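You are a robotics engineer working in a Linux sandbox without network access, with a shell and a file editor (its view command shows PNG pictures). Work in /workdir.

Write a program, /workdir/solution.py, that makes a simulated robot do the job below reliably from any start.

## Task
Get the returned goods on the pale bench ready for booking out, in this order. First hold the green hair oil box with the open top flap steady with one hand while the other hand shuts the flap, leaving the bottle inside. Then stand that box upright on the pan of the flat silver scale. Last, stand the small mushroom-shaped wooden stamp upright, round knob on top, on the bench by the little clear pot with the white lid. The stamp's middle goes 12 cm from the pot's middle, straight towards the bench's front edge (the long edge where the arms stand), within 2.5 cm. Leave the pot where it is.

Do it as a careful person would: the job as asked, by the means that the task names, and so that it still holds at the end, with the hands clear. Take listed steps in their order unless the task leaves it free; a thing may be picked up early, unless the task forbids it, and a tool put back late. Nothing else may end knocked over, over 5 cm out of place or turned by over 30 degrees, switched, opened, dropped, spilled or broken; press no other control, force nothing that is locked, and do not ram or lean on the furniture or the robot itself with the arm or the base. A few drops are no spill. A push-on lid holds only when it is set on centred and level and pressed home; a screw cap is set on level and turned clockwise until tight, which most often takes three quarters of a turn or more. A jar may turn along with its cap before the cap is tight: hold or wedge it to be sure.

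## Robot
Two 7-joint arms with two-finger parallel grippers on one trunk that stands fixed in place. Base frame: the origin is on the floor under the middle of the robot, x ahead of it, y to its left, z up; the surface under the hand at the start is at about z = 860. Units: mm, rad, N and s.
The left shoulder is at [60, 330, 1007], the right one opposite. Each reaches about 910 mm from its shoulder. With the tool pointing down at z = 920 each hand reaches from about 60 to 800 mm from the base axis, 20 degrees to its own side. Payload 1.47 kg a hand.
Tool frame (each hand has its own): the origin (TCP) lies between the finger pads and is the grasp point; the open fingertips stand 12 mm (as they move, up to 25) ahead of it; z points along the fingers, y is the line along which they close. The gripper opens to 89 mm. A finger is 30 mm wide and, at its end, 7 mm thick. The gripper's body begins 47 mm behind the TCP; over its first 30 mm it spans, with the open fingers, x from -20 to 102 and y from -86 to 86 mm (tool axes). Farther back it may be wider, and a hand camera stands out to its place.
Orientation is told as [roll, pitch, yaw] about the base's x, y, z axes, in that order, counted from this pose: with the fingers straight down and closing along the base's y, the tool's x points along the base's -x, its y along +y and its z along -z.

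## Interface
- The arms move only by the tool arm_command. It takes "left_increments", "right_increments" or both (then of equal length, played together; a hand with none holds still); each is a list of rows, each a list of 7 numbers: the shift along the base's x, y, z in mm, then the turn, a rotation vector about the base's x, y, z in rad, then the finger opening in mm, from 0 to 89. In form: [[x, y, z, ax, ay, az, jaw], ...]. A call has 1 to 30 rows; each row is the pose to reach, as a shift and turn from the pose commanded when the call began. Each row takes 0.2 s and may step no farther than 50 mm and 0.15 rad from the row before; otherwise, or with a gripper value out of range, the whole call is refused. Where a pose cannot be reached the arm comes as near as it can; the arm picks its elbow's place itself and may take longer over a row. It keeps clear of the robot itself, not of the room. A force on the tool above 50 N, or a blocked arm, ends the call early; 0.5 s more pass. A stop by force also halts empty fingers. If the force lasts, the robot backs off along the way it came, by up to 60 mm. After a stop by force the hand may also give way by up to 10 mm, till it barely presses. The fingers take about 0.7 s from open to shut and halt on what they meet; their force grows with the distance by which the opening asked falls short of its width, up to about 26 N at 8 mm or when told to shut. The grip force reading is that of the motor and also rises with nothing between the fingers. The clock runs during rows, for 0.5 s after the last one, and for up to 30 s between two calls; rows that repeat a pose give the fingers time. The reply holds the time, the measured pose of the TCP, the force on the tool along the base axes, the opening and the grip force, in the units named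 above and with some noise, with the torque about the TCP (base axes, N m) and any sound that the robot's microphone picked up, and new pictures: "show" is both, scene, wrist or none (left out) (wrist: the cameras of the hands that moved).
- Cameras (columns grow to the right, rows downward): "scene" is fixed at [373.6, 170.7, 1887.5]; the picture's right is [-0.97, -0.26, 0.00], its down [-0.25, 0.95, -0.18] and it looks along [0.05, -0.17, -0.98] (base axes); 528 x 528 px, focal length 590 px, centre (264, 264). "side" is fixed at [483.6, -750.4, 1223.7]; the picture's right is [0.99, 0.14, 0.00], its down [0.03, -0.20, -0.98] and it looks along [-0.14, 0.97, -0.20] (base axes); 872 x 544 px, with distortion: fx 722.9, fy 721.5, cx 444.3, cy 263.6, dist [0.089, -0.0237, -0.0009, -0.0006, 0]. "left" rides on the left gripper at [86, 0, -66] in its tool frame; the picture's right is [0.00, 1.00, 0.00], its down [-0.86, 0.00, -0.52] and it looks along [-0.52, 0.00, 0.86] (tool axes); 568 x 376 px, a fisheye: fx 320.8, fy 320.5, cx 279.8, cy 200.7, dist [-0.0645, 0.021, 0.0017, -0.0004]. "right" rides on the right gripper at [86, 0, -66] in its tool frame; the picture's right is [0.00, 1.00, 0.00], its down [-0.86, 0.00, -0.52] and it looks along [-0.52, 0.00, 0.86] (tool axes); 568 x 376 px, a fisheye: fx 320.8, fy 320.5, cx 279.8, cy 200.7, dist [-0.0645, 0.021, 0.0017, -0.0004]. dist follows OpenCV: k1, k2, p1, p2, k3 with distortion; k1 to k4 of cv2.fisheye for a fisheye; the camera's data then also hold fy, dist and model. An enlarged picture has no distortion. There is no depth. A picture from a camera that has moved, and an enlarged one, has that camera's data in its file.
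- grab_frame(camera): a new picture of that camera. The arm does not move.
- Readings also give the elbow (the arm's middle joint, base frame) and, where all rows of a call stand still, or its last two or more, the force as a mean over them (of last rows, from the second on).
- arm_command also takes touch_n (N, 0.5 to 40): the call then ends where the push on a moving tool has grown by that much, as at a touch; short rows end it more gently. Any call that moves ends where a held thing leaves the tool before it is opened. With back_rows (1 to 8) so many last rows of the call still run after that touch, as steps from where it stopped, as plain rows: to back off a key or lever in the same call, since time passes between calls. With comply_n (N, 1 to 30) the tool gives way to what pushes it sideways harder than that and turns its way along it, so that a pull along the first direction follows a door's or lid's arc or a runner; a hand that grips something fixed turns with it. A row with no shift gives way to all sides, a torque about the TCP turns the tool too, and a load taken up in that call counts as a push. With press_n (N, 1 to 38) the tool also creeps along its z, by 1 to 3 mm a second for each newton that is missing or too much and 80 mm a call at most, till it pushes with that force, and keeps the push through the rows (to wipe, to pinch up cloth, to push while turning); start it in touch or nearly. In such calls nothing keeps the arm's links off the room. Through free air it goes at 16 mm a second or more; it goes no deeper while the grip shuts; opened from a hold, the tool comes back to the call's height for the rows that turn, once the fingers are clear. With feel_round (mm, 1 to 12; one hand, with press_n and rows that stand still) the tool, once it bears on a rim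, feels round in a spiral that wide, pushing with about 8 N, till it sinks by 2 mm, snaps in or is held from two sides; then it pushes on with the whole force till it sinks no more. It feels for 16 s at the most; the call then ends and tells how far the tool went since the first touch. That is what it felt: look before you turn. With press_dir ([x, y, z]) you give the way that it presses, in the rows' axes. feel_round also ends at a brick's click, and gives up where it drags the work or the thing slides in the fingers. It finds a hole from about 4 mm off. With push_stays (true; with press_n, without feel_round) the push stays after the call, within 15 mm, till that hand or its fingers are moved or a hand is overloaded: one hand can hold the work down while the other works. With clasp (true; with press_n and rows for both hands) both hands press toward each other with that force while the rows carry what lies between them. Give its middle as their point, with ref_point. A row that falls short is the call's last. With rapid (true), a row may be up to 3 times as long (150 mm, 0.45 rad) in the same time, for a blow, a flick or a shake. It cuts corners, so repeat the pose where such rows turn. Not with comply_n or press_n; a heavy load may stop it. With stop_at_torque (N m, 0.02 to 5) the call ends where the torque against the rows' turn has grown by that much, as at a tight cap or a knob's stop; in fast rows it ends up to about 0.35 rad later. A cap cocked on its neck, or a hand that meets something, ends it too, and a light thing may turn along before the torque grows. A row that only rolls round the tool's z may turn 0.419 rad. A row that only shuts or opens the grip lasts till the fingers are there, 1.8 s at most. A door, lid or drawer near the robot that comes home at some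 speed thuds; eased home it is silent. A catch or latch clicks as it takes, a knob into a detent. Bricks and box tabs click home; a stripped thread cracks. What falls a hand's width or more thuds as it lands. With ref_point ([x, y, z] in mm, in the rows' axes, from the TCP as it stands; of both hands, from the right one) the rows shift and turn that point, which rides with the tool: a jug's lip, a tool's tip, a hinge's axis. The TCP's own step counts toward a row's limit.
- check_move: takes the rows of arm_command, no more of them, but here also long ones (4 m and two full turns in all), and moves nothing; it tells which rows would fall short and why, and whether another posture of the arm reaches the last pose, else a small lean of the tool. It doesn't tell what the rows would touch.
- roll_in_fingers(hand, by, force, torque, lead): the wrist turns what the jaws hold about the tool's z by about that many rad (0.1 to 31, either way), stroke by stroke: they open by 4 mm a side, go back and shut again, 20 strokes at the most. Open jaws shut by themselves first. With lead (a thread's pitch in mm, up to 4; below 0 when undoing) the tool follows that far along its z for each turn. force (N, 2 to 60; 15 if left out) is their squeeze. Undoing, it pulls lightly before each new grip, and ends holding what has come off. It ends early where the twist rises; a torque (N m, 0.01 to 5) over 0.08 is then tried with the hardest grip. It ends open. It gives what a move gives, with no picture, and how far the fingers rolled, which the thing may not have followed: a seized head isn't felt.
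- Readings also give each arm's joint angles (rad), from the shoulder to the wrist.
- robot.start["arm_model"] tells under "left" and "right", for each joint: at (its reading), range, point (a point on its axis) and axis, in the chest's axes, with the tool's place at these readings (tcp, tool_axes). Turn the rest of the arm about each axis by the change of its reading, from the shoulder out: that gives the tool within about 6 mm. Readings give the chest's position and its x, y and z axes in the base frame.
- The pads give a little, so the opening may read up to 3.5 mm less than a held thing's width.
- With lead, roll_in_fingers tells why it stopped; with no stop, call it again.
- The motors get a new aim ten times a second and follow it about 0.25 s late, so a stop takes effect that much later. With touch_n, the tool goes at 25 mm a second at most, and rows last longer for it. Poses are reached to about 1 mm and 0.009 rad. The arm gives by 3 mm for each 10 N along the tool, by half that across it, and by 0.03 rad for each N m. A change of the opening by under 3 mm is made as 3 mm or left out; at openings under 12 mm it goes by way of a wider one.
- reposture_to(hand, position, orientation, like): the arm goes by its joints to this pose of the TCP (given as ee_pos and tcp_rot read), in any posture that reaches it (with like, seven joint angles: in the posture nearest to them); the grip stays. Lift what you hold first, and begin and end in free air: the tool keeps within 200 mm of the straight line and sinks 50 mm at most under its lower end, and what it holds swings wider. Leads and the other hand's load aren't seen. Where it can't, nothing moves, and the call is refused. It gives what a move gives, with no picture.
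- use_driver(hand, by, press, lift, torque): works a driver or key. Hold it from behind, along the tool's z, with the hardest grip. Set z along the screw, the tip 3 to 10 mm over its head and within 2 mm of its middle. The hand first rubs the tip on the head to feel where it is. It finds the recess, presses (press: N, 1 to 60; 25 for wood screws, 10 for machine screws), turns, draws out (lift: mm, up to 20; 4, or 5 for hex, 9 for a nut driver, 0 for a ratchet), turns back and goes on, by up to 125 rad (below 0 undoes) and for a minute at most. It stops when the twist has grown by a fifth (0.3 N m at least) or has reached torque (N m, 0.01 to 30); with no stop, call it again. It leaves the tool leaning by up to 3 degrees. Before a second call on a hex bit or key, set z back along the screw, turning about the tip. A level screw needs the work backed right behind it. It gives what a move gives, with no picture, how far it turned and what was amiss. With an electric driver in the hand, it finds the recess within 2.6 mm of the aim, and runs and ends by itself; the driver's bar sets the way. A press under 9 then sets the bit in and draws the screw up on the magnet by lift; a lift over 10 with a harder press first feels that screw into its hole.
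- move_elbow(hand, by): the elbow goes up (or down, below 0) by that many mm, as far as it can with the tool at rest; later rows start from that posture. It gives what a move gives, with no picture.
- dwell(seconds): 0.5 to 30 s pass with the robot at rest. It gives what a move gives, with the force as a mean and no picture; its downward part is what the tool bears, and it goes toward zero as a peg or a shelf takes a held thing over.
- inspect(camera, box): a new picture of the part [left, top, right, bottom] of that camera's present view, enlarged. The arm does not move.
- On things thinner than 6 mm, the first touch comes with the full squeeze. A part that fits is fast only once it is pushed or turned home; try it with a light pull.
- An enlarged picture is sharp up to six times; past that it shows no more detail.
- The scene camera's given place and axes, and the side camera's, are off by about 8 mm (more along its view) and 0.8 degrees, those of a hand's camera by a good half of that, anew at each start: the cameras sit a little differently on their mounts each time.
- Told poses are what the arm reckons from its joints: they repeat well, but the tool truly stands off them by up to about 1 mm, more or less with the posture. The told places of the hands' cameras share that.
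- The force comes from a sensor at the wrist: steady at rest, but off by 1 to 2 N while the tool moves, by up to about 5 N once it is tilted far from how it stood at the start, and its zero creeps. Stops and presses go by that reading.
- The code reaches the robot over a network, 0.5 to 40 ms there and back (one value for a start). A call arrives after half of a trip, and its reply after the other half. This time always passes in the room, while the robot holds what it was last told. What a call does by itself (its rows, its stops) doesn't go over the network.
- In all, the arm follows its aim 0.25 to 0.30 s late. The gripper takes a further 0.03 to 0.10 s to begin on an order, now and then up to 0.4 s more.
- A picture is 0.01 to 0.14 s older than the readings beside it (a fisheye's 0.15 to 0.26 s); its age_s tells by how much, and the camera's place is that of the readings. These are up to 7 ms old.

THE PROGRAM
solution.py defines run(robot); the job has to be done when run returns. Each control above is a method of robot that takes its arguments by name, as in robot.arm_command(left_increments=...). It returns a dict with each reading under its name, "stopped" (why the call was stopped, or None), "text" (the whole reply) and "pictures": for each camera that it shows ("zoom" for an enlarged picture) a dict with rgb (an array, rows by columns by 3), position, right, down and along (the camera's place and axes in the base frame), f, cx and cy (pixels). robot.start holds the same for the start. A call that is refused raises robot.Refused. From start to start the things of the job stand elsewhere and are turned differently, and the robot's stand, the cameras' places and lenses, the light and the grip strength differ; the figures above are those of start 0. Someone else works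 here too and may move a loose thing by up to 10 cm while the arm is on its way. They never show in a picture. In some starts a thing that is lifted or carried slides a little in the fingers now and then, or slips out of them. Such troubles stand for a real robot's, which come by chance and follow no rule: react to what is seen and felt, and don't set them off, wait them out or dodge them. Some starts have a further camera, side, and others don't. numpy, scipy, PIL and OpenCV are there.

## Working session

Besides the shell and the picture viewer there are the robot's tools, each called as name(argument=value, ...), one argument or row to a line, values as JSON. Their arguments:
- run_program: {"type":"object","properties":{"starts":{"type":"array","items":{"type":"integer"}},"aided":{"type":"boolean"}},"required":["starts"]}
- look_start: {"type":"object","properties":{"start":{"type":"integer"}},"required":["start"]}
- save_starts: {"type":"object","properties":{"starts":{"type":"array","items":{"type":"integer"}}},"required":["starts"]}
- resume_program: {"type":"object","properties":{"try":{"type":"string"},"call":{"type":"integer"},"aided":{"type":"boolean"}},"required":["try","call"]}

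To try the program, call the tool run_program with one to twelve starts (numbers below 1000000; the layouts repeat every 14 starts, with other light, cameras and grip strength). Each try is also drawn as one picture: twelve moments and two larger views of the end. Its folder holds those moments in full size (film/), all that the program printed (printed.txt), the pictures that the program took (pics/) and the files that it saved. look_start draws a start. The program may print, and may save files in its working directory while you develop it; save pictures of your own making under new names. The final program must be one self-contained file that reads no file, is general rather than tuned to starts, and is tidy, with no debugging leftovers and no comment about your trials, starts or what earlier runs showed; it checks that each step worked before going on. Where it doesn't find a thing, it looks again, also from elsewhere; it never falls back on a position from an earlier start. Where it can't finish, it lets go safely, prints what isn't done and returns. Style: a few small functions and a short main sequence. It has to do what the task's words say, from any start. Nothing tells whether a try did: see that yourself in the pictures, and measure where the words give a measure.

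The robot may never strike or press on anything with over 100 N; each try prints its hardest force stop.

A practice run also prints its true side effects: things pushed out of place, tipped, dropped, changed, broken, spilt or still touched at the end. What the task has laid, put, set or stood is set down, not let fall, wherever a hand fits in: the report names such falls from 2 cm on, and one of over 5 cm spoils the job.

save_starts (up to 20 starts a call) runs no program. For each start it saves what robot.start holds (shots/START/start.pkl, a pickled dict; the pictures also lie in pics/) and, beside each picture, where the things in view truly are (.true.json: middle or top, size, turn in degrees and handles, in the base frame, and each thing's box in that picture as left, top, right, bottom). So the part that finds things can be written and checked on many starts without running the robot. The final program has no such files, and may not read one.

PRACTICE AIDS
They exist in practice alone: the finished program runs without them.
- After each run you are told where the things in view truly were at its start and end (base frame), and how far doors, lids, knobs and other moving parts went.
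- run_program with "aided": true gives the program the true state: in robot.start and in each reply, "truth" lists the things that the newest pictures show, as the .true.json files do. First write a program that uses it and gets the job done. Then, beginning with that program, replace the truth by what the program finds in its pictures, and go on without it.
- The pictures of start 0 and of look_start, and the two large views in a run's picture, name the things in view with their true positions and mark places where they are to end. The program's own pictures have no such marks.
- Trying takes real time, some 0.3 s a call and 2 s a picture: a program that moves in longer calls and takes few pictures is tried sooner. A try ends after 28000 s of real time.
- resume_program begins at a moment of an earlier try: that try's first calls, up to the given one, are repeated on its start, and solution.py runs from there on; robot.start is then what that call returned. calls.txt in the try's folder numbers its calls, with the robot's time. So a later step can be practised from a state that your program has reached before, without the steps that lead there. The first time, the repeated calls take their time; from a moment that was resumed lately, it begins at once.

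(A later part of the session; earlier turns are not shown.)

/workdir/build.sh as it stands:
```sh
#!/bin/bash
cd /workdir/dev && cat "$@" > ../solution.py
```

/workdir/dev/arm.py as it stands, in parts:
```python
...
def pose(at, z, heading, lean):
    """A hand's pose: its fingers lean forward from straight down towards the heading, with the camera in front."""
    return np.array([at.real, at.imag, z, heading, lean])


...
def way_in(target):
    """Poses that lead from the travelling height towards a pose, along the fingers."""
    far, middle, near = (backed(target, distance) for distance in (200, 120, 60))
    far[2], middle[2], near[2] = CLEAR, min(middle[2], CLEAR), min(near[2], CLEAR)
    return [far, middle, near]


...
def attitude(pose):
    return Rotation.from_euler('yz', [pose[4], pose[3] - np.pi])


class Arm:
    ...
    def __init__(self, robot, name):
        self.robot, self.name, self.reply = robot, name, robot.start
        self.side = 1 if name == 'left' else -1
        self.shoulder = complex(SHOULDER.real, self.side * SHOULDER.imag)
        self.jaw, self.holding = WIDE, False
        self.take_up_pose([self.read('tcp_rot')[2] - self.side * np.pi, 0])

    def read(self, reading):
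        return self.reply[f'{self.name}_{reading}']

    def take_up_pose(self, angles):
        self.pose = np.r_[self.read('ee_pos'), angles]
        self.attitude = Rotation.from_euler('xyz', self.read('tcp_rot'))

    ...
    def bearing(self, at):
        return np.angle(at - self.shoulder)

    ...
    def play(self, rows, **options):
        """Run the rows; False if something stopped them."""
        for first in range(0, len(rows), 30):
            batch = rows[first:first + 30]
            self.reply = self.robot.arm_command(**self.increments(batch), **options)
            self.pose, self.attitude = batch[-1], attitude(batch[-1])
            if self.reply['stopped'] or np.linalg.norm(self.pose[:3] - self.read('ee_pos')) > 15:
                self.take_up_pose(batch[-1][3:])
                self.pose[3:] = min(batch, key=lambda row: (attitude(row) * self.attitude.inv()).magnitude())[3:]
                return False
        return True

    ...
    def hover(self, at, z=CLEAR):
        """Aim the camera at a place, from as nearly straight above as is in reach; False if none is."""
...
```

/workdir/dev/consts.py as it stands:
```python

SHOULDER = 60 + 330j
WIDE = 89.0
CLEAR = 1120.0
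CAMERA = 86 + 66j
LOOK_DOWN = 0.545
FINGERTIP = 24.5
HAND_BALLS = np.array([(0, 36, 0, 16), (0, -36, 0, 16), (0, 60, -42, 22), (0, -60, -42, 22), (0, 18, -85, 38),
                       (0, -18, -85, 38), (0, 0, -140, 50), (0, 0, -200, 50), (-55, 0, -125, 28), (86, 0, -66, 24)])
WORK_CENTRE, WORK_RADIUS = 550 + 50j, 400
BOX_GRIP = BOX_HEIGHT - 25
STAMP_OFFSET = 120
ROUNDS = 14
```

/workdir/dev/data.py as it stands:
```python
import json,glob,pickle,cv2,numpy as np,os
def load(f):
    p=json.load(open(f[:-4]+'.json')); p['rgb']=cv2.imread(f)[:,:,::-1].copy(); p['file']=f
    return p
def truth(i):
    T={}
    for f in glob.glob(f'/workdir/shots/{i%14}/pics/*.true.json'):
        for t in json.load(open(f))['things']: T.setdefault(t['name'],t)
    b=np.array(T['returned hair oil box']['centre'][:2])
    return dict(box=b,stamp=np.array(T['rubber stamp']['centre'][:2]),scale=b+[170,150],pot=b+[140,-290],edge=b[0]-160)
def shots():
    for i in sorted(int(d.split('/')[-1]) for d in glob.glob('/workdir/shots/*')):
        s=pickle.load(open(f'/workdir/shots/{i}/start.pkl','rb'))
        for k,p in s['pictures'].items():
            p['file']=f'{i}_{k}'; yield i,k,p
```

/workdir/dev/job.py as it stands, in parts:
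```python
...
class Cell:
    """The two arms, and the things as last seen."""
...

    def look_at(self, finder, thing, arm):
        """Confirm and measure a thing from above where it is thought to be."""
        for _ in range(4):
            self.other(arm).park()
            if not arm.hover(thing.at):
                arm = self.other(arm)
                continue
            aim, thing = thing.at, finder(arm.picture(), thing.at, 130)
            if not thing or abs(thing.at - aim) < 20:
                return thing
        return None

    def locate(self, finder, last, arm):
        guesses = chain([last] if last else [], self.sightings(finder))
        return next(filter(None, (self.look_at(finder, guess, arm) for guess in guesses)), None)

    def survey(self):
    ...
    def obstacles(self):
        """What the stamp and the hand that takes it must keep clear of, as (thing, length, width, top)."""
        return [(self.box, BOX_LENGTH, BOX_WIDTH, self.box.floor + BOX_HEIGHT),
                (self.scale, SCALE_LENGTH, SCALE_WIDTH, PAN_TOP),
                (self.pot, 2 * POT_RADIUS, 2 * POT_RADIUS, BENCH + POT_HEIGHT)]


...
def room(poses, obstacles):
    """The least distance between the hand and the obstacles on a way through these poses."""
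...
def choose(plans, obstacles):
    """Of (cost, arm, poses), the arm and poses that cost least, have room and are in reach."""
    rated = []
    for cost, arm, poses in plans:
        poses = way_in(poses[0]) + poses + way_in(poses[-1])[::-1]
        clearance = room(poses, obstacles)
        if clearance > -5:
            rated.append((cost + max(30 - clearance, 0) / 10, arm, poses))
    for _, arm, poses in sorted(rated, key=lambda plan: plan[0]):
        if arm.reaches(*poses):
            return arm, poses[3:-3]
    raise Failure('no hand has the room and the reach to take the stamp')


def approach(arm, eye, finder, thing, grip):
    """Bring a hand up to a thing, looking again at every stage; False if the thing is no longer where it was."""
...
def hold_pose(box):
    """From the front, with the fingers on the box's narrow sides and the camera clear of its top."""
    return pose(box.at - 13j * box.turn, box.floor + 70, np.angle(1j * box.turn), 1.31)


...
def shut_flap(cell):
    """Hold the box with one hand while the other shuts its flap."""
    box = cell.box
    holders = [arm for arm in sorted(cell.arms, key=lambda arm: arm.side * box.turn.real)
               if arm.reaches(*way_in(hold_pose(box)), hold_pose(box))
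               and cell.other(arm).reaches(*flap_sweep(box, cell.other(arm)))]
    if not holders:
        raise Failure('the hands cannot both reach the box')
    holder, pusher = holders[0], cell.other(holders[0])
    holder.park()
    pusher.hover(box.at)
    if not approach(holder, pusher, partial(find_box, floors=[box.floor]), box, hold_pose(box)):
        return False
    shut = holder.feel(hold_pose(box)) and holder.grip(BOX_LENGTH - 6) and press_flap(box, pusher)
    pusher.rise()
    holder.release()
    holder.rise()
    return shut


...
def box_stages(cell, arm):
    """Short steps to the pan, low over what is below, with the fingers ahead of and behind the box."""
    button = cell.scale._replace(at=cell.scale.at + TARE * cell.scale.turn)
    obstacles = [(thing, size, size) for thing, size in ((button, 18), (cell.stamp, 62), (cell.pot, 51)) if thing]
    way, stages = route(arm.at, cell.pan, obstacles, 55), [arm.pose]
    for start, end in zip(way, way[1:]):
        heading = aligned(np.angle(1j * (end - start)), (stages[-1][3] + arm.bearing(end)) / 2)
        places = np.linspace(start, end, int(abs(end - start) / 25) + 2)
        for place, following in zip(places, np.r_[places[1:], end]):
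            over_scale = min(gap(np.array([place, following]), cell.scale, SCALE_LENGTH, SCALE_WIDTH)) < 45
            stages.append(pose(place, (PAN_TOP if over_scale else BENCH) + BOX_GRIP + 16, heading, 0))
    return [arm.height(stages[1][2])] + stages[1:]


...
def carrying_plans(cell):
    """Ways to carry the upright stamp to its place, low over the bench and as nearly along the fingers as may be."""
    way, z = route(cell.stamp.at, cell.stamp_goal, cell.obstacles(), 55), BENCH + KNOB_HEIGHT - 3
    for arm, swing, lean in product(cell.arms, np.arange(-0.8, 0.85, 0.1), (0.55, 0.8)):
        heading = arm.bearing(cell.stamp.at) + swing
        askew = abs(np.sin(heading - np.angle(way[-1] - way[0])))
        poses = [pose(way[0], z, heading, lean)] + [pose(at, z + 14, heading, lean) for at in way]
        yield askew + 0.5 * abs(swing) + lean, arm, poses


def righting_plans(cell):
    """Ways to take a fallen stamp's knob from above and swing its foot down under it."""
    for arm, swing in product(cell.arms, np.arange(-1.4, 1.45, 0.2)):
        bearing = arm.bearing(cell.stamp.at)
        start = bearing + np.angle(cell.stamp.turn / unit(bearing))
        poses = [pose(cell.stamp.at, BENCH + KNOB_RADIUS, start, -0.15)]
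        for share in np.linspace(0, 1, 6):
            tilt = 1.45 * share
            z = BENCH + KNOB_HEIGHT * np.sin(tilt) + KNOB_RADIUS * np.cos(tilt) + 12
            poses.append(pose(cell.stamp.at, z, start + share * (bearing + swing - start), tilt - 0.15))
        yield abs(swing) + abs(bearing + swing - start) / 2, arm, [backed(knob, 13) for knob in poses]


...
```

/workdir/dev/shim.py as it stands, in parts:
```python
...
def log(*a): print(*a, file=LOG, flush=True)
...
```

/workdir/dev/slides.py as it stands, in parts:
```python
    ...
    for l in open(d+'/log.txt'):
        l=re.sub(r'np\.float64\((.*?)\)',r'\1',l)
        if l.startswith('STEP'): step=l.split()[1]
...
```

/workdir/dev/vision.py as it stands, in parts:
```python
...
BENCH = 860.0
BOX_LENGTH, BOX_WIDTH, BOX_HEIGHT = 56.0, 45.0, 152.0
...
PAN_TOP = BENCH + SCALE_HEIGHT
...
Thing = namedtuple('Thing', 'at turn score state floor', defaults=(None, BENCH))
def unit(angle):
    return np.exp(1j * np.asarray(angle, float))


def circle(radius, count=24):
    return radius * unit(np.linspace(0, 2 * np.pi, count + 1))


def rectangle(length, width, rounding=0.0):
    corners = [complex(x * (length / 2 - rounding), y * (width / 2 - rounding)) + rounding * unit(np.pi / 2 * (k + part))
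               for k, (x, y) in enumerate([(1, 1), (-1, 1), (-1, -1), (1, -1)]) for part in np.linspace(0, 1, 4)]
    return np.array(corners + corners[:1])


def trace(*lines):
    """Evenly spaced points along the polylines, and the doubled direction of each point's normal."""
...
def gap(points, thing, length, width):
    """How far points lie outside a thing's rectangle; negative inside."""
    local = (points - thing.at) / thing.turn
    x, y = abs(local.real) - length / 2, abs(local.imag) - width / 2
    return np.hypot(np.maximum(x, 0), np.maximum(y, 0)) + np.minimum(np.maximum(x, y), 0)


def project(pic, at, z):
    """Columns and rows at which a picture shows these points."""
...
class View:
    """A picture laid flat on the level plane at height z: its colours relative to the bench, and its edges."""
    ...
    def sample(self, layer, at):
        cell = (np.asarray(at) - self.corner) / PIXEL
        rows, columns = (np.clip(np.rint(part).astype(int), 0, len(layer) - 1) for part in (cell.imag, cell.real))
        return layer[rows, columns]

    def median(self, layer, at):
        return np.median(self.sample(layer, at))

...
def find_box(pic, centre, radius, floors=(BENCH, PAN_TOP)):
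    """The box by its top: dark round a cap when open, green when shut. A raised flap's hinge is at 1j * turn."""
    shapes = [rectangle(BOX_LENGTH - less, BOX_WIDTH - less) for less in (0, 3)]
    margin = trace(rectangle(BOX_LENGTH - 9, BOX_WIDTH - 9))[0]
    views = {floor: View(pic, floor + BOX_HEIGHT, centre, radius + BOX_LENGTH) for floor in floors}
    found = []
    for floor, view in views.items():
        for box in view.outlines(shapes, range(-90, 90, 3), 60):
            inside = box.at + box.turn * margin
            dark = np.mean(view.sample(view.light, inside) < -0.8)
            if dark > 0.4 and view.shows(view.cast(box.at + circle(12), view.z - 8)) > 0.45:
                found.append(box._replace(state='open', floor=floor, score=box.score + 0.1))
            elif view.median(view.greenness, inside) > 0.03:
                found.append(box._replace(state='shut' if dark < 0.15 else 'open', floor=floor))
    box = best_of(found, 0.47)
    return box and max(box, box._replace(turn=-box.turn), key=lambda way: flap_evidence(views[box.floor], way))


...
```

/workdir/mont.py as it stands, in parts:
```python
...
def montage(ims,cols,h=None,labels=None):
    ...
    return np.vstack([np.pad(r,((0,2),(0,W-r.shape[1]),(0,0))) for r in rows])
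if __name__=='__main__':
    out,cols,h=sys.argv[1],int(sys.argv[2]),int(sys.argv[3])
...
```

```bash
cd /workdir && python3 - <<'E'
def edit(f,*pairs):
    s=open(f).read()
    for a,b in pairs:
        assert s.count(a)==1,a
        s=s.replace(a,b)
    open(f,'w').write(s)
edit('dev/vision.py',("elif view.median(view.greenness, inside) > 0.03:","elif view.median(view.greenness, inside) > 0 and view.median(view.green - view.red, inside) > 0.035:"))
edit('dev/arm.py',
("self.take_up_pose([self.read('tcp_rot')[2] - self.side * np.pi, 0])","self.take_up_pose(-2.5 * self.side)"),
('''    def take_up_pose(self, angles):
        self.pose = np.r_[self.read('ee_pos'), angles]
''','''    def take_up_pose(self, rough_heading):
        """Go on from where the hand stands."""
        _, lean, yaw = self.read('tcp_rot')
        self.pose = np.r_[self.read('ee_pos'), rough_heading + np.angle(-unit(yaw - rough_heading)), lean]
'''),
('''                self.take_up_pose(batch[-1][3:])
                self.pose[3:] = min(batch, key=lambda row: (attitude(row) * self.attitude.inv()).magnitude())[3:]
''','''                self.take_up_pose(batch[len(batch) // 2][3])
'''))
edit('dev/job.py',
('''    def look_at(self, finder, thing, arm):
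        """Confirm and measure a thing from above where it is thought to be."""''','''    def look_at(self, finder, thing, arm, aside):
        """Confirm and measure a thing from above where it is thought to be, or from a little aside."""'''),
("arm.hover(thing.at):","arm.hover(thing.at + aside):"),
('''        return next(filter(None, (self.look_at(finder, guess, arm) for guess in guesses)), None)
''','''        looks = (self.look_at(finder, guess, arm, aside) for guess in guesses for aside in (0, -60))
        return next(filter(None, looks), None)
'''),
("max(30 - clearance, 0) / 10","max(22 - clearance, 0) / 8"),
('''    pusher.hover(box.at)
    if not approach(holder, pusher, partial(find_box, floors=[box.floor]), box, hold_pose(box)):
''','''    if not (pusher.hover(box.at) and approach(holder, pusher, partial(find_box, floor=box.floor), box, hold_pose(box))):
'''.replace('floor=box.floor','floors=[box.floor]')),
('''    """Short steps to the pan, low over what is below, with the fingers ahead of and behind the box."""
''','''    """Short steps to the pan, low over what is below, with the fingers ahead of and behind the box.

    A dip ahead of the scale's rim makes a box that has slid down in the fingers touch the bench there.
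    """
'''),
('''            stages.append(pose(place, (PAN_TOP if over_scale else BENCH) + BOX_GRIP + 16, heading, 0))
''','''            stage = pose(place, (PAN_TOP if over_scale else BENCH) + BOX_GRIP + 16, heading, 0)
            if len(stages) > 1 and stage[2] > stages[-1][2]:
                stages.append(stages[-1] - pose(0j, 12, 0, 0))
            stages.append(stage)
'''))
E
cd dev && python3 t_shots.py 0 20 2>&1 | cut -c1-200 | tail -70 | grep -c . ; cat t_shots.py
```

```text
60
import sys,time; sys.path[:0]=['/workdir/dev','/workdir']
from data import *; from vision import *
C=lambda p:complex(*p)
def rep(c,t):
    if not c: return '   --------------      '
    e=c.at-t
    return f"{'BAD' if abs(e)>35 else '   '}{c.score:.2f} {e.real:3.0f},{e.imag:3.0f},{np.degrees(np.angle(c.turn)):4.0f} {(c.state or ' ')[0]}{'^' if c.floor>861 else ' '}"
lo,hi=map(int,sys.argv[1:3])
for i,k,p in shots():
    if k=='side' or not lo<=i<hi: continue
    T=truth(i); t0=time.process_time()
    r=[rep(f(p,550+50j,420),C(T[n])) for n,f in (('box',find_box),('scale',find_scale),('pot',find_pot),('stamp',find_stamp))]
    print('%2d'%i,k[0],'|'.join(r),rep(find_edge(p,550+50j,420),T['edge']),'%.0f'%(time.process_time()-t0))
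```

```bash
cd /workdir && nproc && cat > dev/t_wide.py <<'E'
import os; os.environ['OMP_NUM_THREADS']='1'
import sys,re,glob,collections; sys.path[:0]=['/workdir/dev']
from data import *; from vision import *
from multiprocessing import Pool
cv2.setNumThreads(1)
def one(f):
    n=int(re.search(r'start(\d+)',f)[1]); T={k:complex(*v) for k,v in truth(n).items() if k!='edge'}
    p=load(f); out=[]
    for name,fn,ok in (('box',find_box,[T['box'],T['box']+188+150j]),('scale',find_scale,[T['scale']]),('pot',find_pot,[T['pot']]),('stamp',find_stamp,[T['stamp'],T['pot']-120])):
        if name not in sys.argv[1]: continue
        t=fn(p,550+50j,400)
        out.append((name,'none' if not t else 'ok' if min(abs(t.at-o) for o in ok)<45 else 'BAD',f,t))
    return out
if __name__=='__main__':
    fs=[f for d in sys.argv[2:] for f in sorted(glob.glob(d+'/pics/*.png')) if 'side' not in f]
    c=collections.Counter()
    for out in Pool().imap(one,fs):
        for name,r,f,t in out:
            c[name,r]+=1
            if r=='BAD': print(name,f[-27:].replace('/pics/',' '),'%.2f'%t.score,np.round(t.at),t.state,t.floor)
    print(c)
E
time python3 dev/t_wide.py box runs/018_start20[0268] runs/018_start21[135] 2>&1 | tail -40
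```

```text
2
Still running in the background as job /tmp/bash_jobs.1000/8c87bd0fb7c5 (pid 3624).
```

```bash
cat /tmp/bash_jobs.1000/8c87bd0fb7c5/stdout /tmp/bash_jobs.1000/8c87bd0fb7c5/stderr
```

```text
2
box _start200 021_left.png 0.54 (738+470j) open 878.0
box _start200 067_left.png 0.49 (752+484j) open 860.0
box _start208 020_left.png 0.65 (744+472j) open 860.0
box _start208 067_left.png 0.57 (742+470j) open 860.0
box start208 155_right.png 0.58 (638+142j) shut 860.0
box start208 200_right.png 0.58 (638+142j) shut 860.0
box start208 242_right.png 0.57 (638+144j) shut 860.0
box _start211 020_left.png 0.71 (742+474j) open 860.0
box _start211 066_left.png 0.67 (738+472j) open 860.0
box _start213 007_left.png 0.60 (400+150j) open 860.0
box _start213 022_left.png 0.49 (672+444j) shut 878.0
box _start213 068_left.png 0.68 (684+478j) open 860.0
box _start213 141_left.png 0.69 (690+478j) open 860.0
box _start215 021_left.png 0.48 (736+454j) shut 878.0
box _start215 068_left.png 0.51 (734+456j) shut 878.0
Counter({('box', 'ok'): 170, ('box', 'none'): 75, ('box', 'BAD'): 15})

real	10m52.010s
user	21m20.522s
sys	0m9.323s
```

```bash
cd /workdir && python3 - <<'E'
import sys; sys.path[:0]=['.','dev']
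from data import *; from vision import *; from mont import montage
ims=[]
for f,at,z in (('runs/018_start211/pics/020_left.png',742+474j,1012),('runs/018_start213/pics/022_left.png',672+444j,1030),('runs/018_start208/pics/155_right.png',638+142j,1012)):
    p=load(f); im=p['rgb'][:,:,::-1].copy(); c,r=project(p,at+circle(36),z)
    cv2.polylines(im,[np.int32(np.c_[c,r])],True,(255,0,255),1); ims.append(im)
cv2.imwrite('v/a.png',montage(ims,3,340))
E
```

```text
(no output)
```

View /workdir/v/a.png

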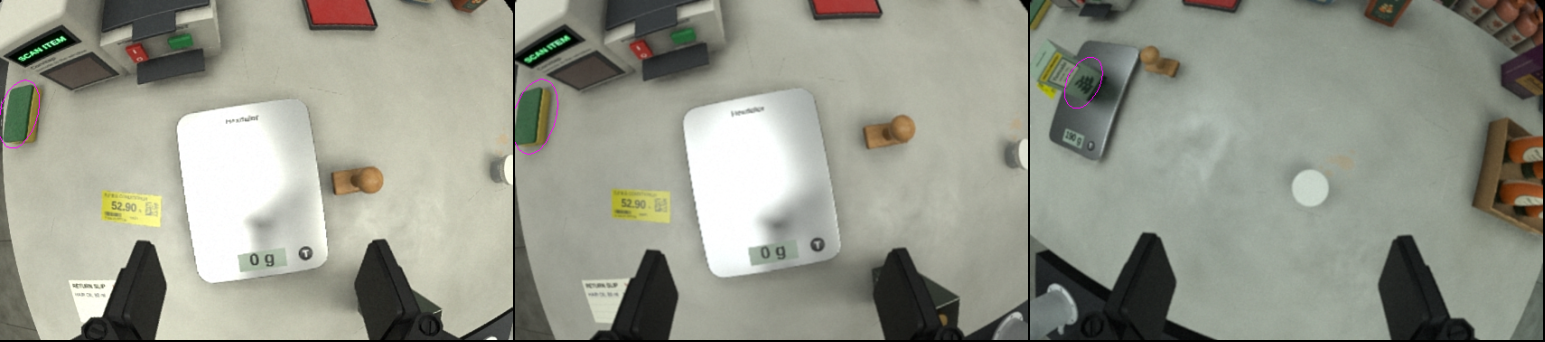

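```bash
cd /workdir && cat > /tmp/g.py <<'E'
import sys,re,glob; sys.path[:0]=['/workdir/dev']
from data import *; from vision import *
def stat(p,b):
    v=View(p,b.floor+152,b.at,60); ins=b.at+b.turn*trace(rectangle(47,36))[0]
    return v.median(v.greenness,ins),v.median(v.green-v.red,ins),v.median(v.light,ins),np.mean(v.sample(v.light,ins)<-0.8)
for f,at in (('runs/018_start211/pics/020_left.png',742+474j),('runs/018_start213/pics/022_left.png',672+444j),('runs/018_start215/pics/021_left.png',736+454j),('runs/018_start208/pics/155_right.png',638+142j),('runs/018_start213/pics/141_left.png',690+478j)):
    p=load(f); b=find_box(p,at,20); print('false',np.round(stat(p,b),3))
S=[]
for d in sorted(glob.glob('/workdir/runs/01[78]_*')):
    sees=[l for l in open(d+'/log.txt') if 'SEE find_box' in l and 'shut' in l and 'r 400' not in l]
    pics={tuple(np.round(json.load(open(f))['position'])):f[:-5]+'.png' for f in sorted(glob.glob(d+'/pics/*_left.json'))}
    for l in sees:
        m=re.search(r"cam \[(.*?)\] \('(.*?)', (\S+), (\S+), (\S+), 'shut', (\S+)\)",l)
        k=tuple(map(float,m[1].split(',')))
        if k in pics:
            b=Thing(complex(int(m[3]),int(m[4])),unit(np.radians(int(m[5]))),0,'shut',float(m[6]))
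            S.append((*stat(load(pics[k]),b),float(m[2]),k[2]))
S=np.array(S); print(len(S)); print(np.percentile(S,[0,5,50,95,100],axis=0).round(3))
print(np.sort(S[S[:,5]<1150,4])); print(np.sort(S[S[:,5]>1150,4])[:10])
E
python3 /tmp/g.py
```

```text
false [ 0.296  0.363 -0.761  0.357]
false [ 0.27   0.322 -0.706  0.095]
false [ 0.274  0.324 -0.738  0.107]
false [ 0.098  0.115 -0.516  0.06 ]
false [ 0.277  0.341 -0.723  0.345]
102
[[ 3.100e-02  5.900e-02 -5.410e-01  0.000e+00  4.700e-01  1.112e+03]
 [ 4.000e-02  6.100e-02 -4.620e-01  0.000e+00  5.410e-01  1.113e+03]
 [ 8.100e-02  9.400e-02 -1.240e-01  0.000e+00  7.500e-01  1.203e+03]
 [ 9.800e-02  1.130e-01  6.900e-02  0.000e+00  8.390e-01  1.222e+03]
 [ 1.000e-01  1.180e-01  2.090e-01  3.600e-02  8.600e-01  1.222e+03]]
[0.52 0.52 0.54 0.54 0.55 0.63 0.63 0.68 0.69 0.7  0.7  0.72 0.72 0.73
 0.73 0.73 0.74]
[0.47 0.48 0.58 0.6  0.65 0.65 0.66 0.66 0.66 0.67]
```

```bash
cd /workdir && grep -H "SEE find_box" runs/01[78]_*/log.txt | grep -v "r 400" | grep -E "'0\.[45]" | sed 's/np.float64//g; s/log.txt: *SEE find_box//' | cut -c6-120; python3 - <<'E'
import sys; sys.path[:0]=['.','dev']
from data import *; from vision import *; from mont import montage
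ims=[]
for d in ('017_start143','018_start210','018_start204'):
    for f in sorted(glob.glob(f'runs/{d}/pics/*_left.json')):
        z=json.load(open(f))['position'][2]
        if abs(z-1113)<3: ims.append(cv2.imread(f[:-5]+'.png')[120:,100:470]); break
cv2.imwrite('v/a.png',montage(ims,3,300))
E
```

```text
017_start135/ r 50 cam [505.0, 104.0, 1113.0] ('0.52', 412, 104, -3, 'shut', 860.0)
017_start143/ r 50 cam [494.0, 98.0, 1113.0] ('0.55', 402, 102, -3, 'shut', 860.0)
017_start143/ r 50 cam [611.0, 96.0, 1113.0] ('0.54', 533, 137, 153, 'shut', 860.0)
017_start153/ r 50 cam [497.0, 104.0, 1113.0] ('0.54', 402, 102, -177, 'shut', 860.0)
018_start200/ r 50 cam [546.0, 96.0, 1113.0] ('0.52', 454, 94, -177, 'shut', 860.0)
018_start200/ r 130 cam [652.0, 245.0, 1221.0] ('0.58', 652, 244, -27, 'shut', 878.0)
018_start208/ r 130 cam [639.0, 142.0, 1221.0] ('0.48', 654, 242, 162, 'shut', 860.0)
018_start208/ r 130 cam [638.0, 142.0, 1222.0] ('0.47', 654, 242, 165, 'shut', 860.0)
```

View /workdir/v/a.png

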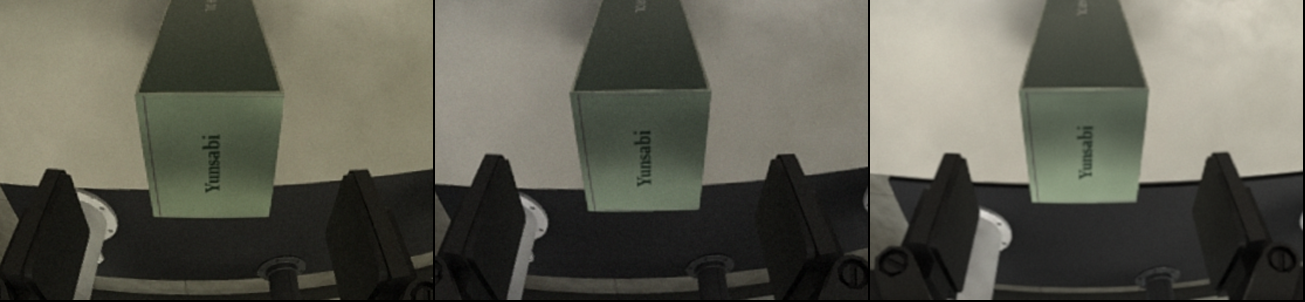

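```bash
cd /workdir && python3 - <<'E'
s=open('dev/vision.py').read()
a="elif view.median(view.greenness, inside) > 0 and view.median(view.green - view.red, inside) > 0.035:"
assert a in s
s=s.replace(a,"elif 0 < view.median(view.greenness, inside) < 0.18 and view.median(view.green - view.red, inside) > 0.035:")
s=s.replace("shapes = [rectangle(BOX_LENGTH - less, BOX_WIDTH - less) for less in (0, 3)]","shapes = [size * rectangle(BOX_LENGTH, BOX_WIDTH) for size in (0.95, 1, 1.05)]")
open('dev/vision.py','w').write(s)
E
cat > dev/t_replay.py <<'E'
import sys,re,glob; sys.path[:0]=['/workdir/dev']
from data import *; from vision import *
from multiprocessing import Pool
cv2.setNumThreads(1)
name=sys.argv[1]; fn=globals()[name]
def one(d):
    out=[]
    pics={}
    for f in sorted(glob.glob(d+'/pics/*_left.json')+glob.glob(d+'/pics/*_right.json')): pics.setdefault(tuple(np.round(json.load(open(f))['position'])),[]).append(f[:-5]+'.png')
    for l in open(d+'/log.txt'):
        l=re.sub(r'np\.float64\((.*?)\)',r'\1',l)
        m=re.search(name+r" r (\d+) cam \[(.*?)\] \('(.*?)', (\S+), (\S+), (\S+), (\S+), (\S+)\)",l)
        if not m or m[1]=='400': continue
        k=tuple(map(float,m[2].split(',')))
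        if not pics.get(k): continue
        f=pics[k].pop(0); at=complex(int(m[4]),int(m[5]))
        t=fn(load(f),at,int(m[1]),**({'floors':[float(m[8])]} if m[1]=='50' and name=='find_box' else {}))
        out.append((t.score if t else 0,float(m[3]),f[-26:].replace('/pics/',' '),int(k[2]),m[7],t and t.state,t and round(abs(t.at-at))))
    return out
if __name__=='__main__':
    R=sorted(sum(Pool(2).map(one,sys.argv[2:]),[]))
    print(len(R))
    for r in R[:10]: print('%.2f'%r[0],*r[1:])
    print('changed:',[r[2:] for r in R if r[4].strip("'")!=str(r[5]) or (r[6] or 0)>4])
E
time python3 dev/t_replay.py find_box runs/01[78]_*
```

```text
167
0.52 0.47 start208 204_left.png 1222 'shut' shut 8
0.52 0.48 start208 160_left.png 1221 'shut' shut 8
0.62 0.63 start204 077_left.png 1112 'shut' shut 0
0.68 0.66 start143 127_left.png 1186 'shut' shut 0
0.68 0.66 start143 125_left.png 1222 'shut' shut 0
0.68 0.67 start212 148_left.png 1222 'shut' shut 0
0.69 0.69 start153 174_left.png 1222 'shut' shut 0
0.69 0.69 start212 182_left.png 1222 'shut' shut 0
0.70 0.68 start211 077_left.png 1113 'shut' shut 0
0.70 0.68 start202 138_left.png 1221 'shut' shut 0
changed: [('start208 204_left.png', 1222, "'shut'", 'shut', 8), ('start208 160_left.png', 1221, "'shut'", 'shut', 8), ('start200 078_left.png', 1113, "'shut'", 'shut', 6)]
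real	0m54.756s
user	1m46.895s
sys	0m0.497s
```

```bash
cd /workdir && cat > dev/exp2.py <<'E'


def run(robot):
    cell = Cell(robot)
    for b in (460 + 150j, 410 + 50j):
      cell.edge = Thing(250, -1, 1); cell.pot = Thing(b + 140 - 290j, 1, 1)
      cell.scale = Thing(b + 170 + 150j, 1, 1); cell.box = Thing(b + 188 + 150j, unit(np.radians(-25)), 1, 'shut', 878)
      print(b)
      for y in (200, 150, 100, 60, 20, -60, -140, -210, -300):
        line = '%4d' % y
        for x in (-60, 30, 110, 190, 260, 310, 350):
            at = b + complex(x, y)
            cell.stamp = Thing(at, 1, 1, 'upright')
            if min(gap(at + rectangle(32, 62), *o[:3]).min() for o in cell.obstacles()) < 3:
                line += ' ' * 5 + '.' + ' ' * 7; continue
            try:
                arm, poses = choose(carrying_plans(cell), cell.obstacles())
                c = room(way_in(poses[0]) + poses + way_in(poses[-1])[::-1], cell.obstacles())
                line += ' %s%4.1f %.1f %2.0f' % (arm.name[0], poses[0][3], poses[0][4], c)
            except Failure:
                line += '     FAIL    '
        print(line)
E
./build.sh vision.py consts.py arm.py job.py exp2.py
```

```text
(no output)
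```

resume_program(
  try="018_start204",
  call=143,
)

```text
start 204: the program ran to its end; ended at 231 s after 321 calls; force stops 0; side effects: none; picture: runs/019_start204/film.png
truly, at the start (base frame, mm): returned hair oil box middle [460.0, 150.0, 936.0], turned 0.0 degrees; hair oil box flap middle [460.0, 176.0, 1037.0], turned to 100.0 degrees (shut 0.0, open 160.0); check scale pan top [648.0, 300.0, 878.0], turned -90.0 degrees; rubber stamp middle [712.0, 79.0, 899.0], turned -90.0 degrees; bench front strip top [420.0, 0.0, 860.0], turned -90.0 degrees; hair oil flask middle [460.0, 150.0, 933.0], turned 0.0 degrees; sample pot lid middle [600.0, -140.0, 897.0], turned -90.0 degrees; check scale tare button middle [544.0, 245.0, 879.0], slid to -0.0 (shut 0.0, open 2.0); sample pot middle [600.0, -140.0, 880.0], turned -90.0 degrees
truly, at the end (base frame, mm): returned hair oil box middle [647.0, 299.0, 954.0], turned -25.0 degrees; hair oil box flap middle [647.0, 297.0, 1030.0], turned to -0.0 degrees (shut 0.0, open 160.0); check scale pan top [648.0, 300.0, 878.0], turned -90.0 degrees; rubber stamp middle [480.0, -137.0, 899.0], turned -90.0 degrees; bench front strip top [420.0, 0.0, 860.0], turned -90.0 degrees; check scale tare button middle [544.0, 245.0, 879.0], slid to -0.0 (shut 0.0, open 2.0); hair oil flask middle [647.0, 299.0, 951.0], turned -25.0 degrees; sample pot lid middle [600.0, -140.0, 897.0], turned -90.0 degrees; check scale middle [630.0, 300.0, 869.0], turned -90.0 degrees; sample pot middle [600.0, -140.0, 880.0], turned -90.0 degrees; return slip card middle [490.0, 550.0, 860.0], turned -90.0 degrees
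truly, parts that move: hair oil box flap turns from 0 (shut) to 160 (open) degrees: 100 at the start, -0 to 100 on the way, -0 at the end; check scale tare button slides from 0 (shut) to 2 (open) mm: -0 at the start, -0 to -0 on the way, -0 at the end; slate blue tester bottle pump slides from 0 (shut) to 8 (open) mm: -0 at the start, -0 to -0 on the way, -0 at the end; green print key slides from 0 (shut) to 4 (open) mm: -0 at the start, -0 to -0 on the way, -0 at the end; ticket station power switch turns from -8 (shut) to 8 (open) degrees: 8 at the start, 8 to 8 on the way, 8 at the end; ticket roll lid turns from 0 (shut) to 105 (open) degrees: -0 at the start, -0 to -0 on the way, -0 at the end
(460+150j)
 200 r 1.7 0.6 50 r 1.5 0.6 24     .            .            .        l-0.8 0.6  3 l-0.8 0.6  5
 150 r 1.7 0.6 49 r 1.6 0.6 24     .            .            .            FAIL     l-0.6 0.6  5
 100 r 1.7 0.6 50 r 1.5 0.6 24     .            .            .            FAIL     l-0.9 0.6 11
  60 r 1.8 0.6 50 r 1.5 0.6 25     .            .            .        l 0.4 0.8 15 l 0.1 0.6 24
  20 r 1.8 0.6 50 r 1.6 0.6 44 r 1.3 0.6 37 r 1.0 0.6 30 r 0.7 0.6 22 r 0.8 0.8 20 l 0.1 0.6 25
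 -60 l-1.2 0.6 51 r 1.5 0.6 49 r 1.2 0.6 36 r 0.9 0.6 23 r 0.8 0.6 20 r 0.5 0.6 21 r 0.5 0.8 20
-140 l-1.1 0.6 54 r 1.5 0.6 48 r 1.0 0.6 27 r 0.7 0.6 24 r 0.6 0.6 22 r 0.4 0.6 21 r 0.4 0.6 20
-210 l-0.9 0.6 57 r 1.4 0.6 41 r 0.9 0.6 19 r 0.4 0.6 22 r 0.3 0.6 21 r 0.4 0.6 22 r 0.2 0.6 21
-300 r 0.2 0.6 77 l-0.8 0.6 44     .        r-0.1 0.6 16 r-0.0 0.6 26 r-0.1 0.6 21 r-0.1 0.6 22
(410+50j)
 200 r 1.7 0.6 50 r 1.5 0.6 24     .            .            .        l-0.9 0.6  5 l-0.9 0.6  7
 150 r 1.8 0.6 50 r 1.5 0.6 24     .            .            .        r 1.3 0.8  5 l-1.0 0.6  7
 100 r 1.7 0.6 50 r 1.5 0.6 24     .            .            .        r 1.0 0.6 17 r 0.7 0.8 18
  60 l-1.3 0.6 50 r 1.6 0.6 24     .            .            .        r 0.7 0.6 19 r 0.8 0.6 19
  20 l-1.3 0.6 50 r 1.5 0.6 46 r 1.2 0.6 36 r 1.0 0.6 30 r 0.7 0.6 23 r 0.7 0.6 20 r 0.7 0.6 19
 -60 l-1.2 0.6 52 r 1.5 0.6 49 r 1.2 0.6 36 r 0.9 0.6 23 r 0.8 0.6 20 r 0.5 0.6 22 r 0.4 0.6 20
-140 l-1.1 0.6 53 l-1.6 0.6 48 r 1.0 0.6 27 r 0.7 0.6 24 r 0.6 0.6 22 r 0.4 0.6 21 r 0.4 0.6 20
-210 l-0.8 0.6 58 l-1.7 0.6 46 r 0.9 0.6 18 r 0.4 0.6 21 r 0.3 0.6 21 r 0.3 0.6 21 r 0.2 0.6 21
-300 r 0.2 0.6 78 l-0.8 0.6 45     .        r-0.1 0.6 14 r 0.0 0.6 28 r-0.1 0.6 21 r-0.1 0.6 23
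```

```bash
cd /workdir && python3 - <<'E'
s=open('dev/job.py').read()
a=s.index("    for arm, swing, lean in product(cell.arms, np.arange(-0.8"); b=s.index("def righting_plans")
s=s[:a]+'''    for arm, swing, lean in product(cell.arms, np.arange(-0.8, 0.85, 0.1), (0.2, 0.35, 0.55, 0.8, 1)):
        heading = arm.bearing(cell.stamp.at) + swing
        askew = abs(np.sin(heading - np.angle(way[-1] - way[0])))
        poses = [pose(way[0], z, heading, lean)] + [pose(at, z + 14, heading, lean) for at in way]
        yield askew + 0.5 * abs(swing) + abs(lean - 0.55), arm, poses


'''+s[b:]
open('dev/job.py','w').write(s)
e=open('dev/exp2.py').read()
e=e.replace("(460 + 150j, 410 + 50j)","(460 + 150j, 460 + 100j, 410 + 150j, 410 + 100j)").replace("(200, 150, 100, 60, 20, -60, -140, -210, -300)","(140, 110, 80, 40, 0)").replace("(-60, 30, 110, 190, 260, 310, 350)","(300, 315, 335, 360)")
open('dev/exp2.py','w').write(e)
E
./build.sh vision.py consts.py arm.py job.py exp2.py
```

```text
(no output)
```

resume_program(
  try="018_start204",
  call=143,
)

```text
start 204: the program ran to its end; ended at 237 s after 1365 calls; force stops 0; side effects: none; picture: runs/020_start204/film.png
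truly, at the start (base frame, mm): returned hair oil box middle [460.0, 150.0, 936.0], turned 0.0 degrees; hair oil box flap middle [460.0, 176.0, 1037.0], turned to 100.0 degrees (shut 0.0, open 160.0); check scale pan top [648.0, 300.0, 878.0], turned -90.0 degrees; rubber stamp middle [712.0, 79.0, 899.0], turned -90.0 degrees; bench front strip top [420.0, 0.0, 860.0], turned -90.0 degrees; hair oil flask middle [460.0, 150.0, 933.0], turned 0.0 degrees; sample pot lid middle [600.0, -140.0, 897.0], turned -90.0 degrees; check scale tare button middle [544.0, 245.0, 879.0], slid to -0.0 (shut 0.0, open 2.0); sample pot middle [600.0, -140.0, 880.0], turned -90.0 degrees
truly, at the end (base frame, mm): returned hair oil box middle [647.0, 299.0, 954.0], turned -25.0 degrees; hair oil box flap middle [647.0, 297.0, 1030.0], turned to -0.0 degrees (shut 0.0, open 160.0); check scale pan top [648.0, 300.0, 878.0], turned -90.0 degrees; rubber stamp middle [480.0, -137.0, 899.0], turned -90.0 degrees; bench front strip top [420.0, 0.0, 860.0], turned -90.0 degrees; check scale tare button middle [544.0, 245.0, 879.0], slid to -0.0 (shut 0.0, open 2.0); sample pot lid middle [600.0, -140.0, 897.0], turned -90.0 degrees; check scale middle [630.0, 300.0, 869.0], turned -90.0 degrees; sample pot middle [600.0, -140.0, 880.0], turned -90.0 degrees; return slip card middle [490.0, 550.0, 860.0], turned -90.0 degrees
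truly, parts that move: hair oil box flap turns from 0 (shut) to 160 (open) degrees: 100 at the start, -0 to 100 on the way, -0 at the end; check scale tare button slides from 0 (shut) to 2 (open) mm: -0 at the start, -0 to -0 on the way, -0 at the end
(460+150j)
 140 l 0.5 0.2  6 l 0.5 0.3  5 l 0.5 0.3 17 l 0.2 0.3 20
 110 l 0.4 0.2 10 l 0.3 0.3 12 l 0.3 0.3 19 l 0.1 0.3 22
  80 l 0.2 0.2 23 l 0.2 0.3 22 l 0.1 0.3 22 l 0.1 0.6 22
  40 r 0.6 0.8 21 l-0.2 0.6 22 l 0.1 0.6 25 l 0.1 0.6 25
   0 r 0.7 0.8 20 r 0.7 0.8 19 r 0.7 0.8 20 l 0.2 0.6 25
(460+100j)
 140 l-0.8 0.3 -4 l-0.8 0.3  7 l-0.8 0.3 24 l 0.1 0.3 16
 110 r 1.1 1.0  6 l-1.0 0.3 15 l-0.9 0.3 25 l 0.0 0.3 23
  80 r 0.9 0.8 18 r 0.7 0.8 18 l 0.1 0.3 22 l 0.1 0.3 22
  40 r 0.6 0.8 21 r 0.8 0.8 19 r 0.7 0.8 20 r 0.7 1.0 20
   0 r 0.8 0.6 20 r 0.7 0.6 20 r 0.7 0.8 20 r 0.7 0.8 20
(410+150j)
 140 l 0.6 0.2  6 l 0.6 0.2 19 l 0.2 0.2 20 l 0.1 0.2 22
 110 r 1.2 1.0 13 r 1.0 1.0 17 l 0.1 0.2 22 l 0.1 0.3 22
  80 r 0.9 0.8 17 r 0.7 0.8 18 l 0.1 0.3 22 l 0.1 0.6 23
  40 r 0.7 0.6 20 r 0.9 0.8 19 r 0.6 0.8 20 l 0.3 0.6 22
   0 r 0.7 0.6 20 r 0.7 0.6 20 r 0.7 0.6 20 r 0.7 0.8 20
(410+100j)
 140 r 1.3 1.0  3 l-0.8 0.2 20 l-0.8 0.3 24 l 0.1 0.2 22
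 110 r 1.4 1.0 20 r 1.2 0.8 19 r 0.9 0.8 17 r 0.8 1.0 18
  80 r 1.0 0.6 18 r 0.8 0.8 18 r 0.7 0.8 18 l 0.1 0.6 22
  40 r 0.6 0.6 21 r 0.8 0.6 19 r 0.6 0.6 20 r 0.6 0.8 20
   0 r 0.7 0.6 20 r 0.8 0.6 19 r 0.8 0.6 20 r 0.6 0.6 20
```

```bash
cd /workdir && cat > /tmp/c.py <<'E'
import sys,re; sys.path[:0]=['/workdir','/workdir/dev']
from data import *; from vision import *; from mont import montage
ims=[]
for d,at in (('017_start135',720+208j),('014_start121',720+208j),('018_start208',715+109j),('018_start212',733+8j)):
    best=None
    for f in sorted(glob.glob(f'/workdir/runs/{d}/pics/*_right.json')):
        p=json.load(open(f))
        if 1215<p['position'][2]<1235 and abs(complex(*p['position'][:2])-at)<110: best=f
    p=load(best[:-5]+'.png'); v=View(p,860,at,180,blur=1.1)
    g=np.dstack([v.blue,v.green,v.red]); im=np.uint8(np.clip(np.exp(g)*150,0,255))
    layers=cv2.GaussianBlur(np.dstack([v.light,v.greenness,v.redness]),(0,0),1)
    e=np.sqrt(sum((x**2).sum(2) for x in np.gradient(layers,axis=(0,1))))
    m=im.copy(); m[e>0.05]=(255,0,255)
    ims+= [np.vstack([im[::-1],m[::-1]])]
cv2.imwrite('/workdir/v/a.png',montage(ims,4,720))
E
python3 /tmp/c.py
```

```text
(no output)
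```

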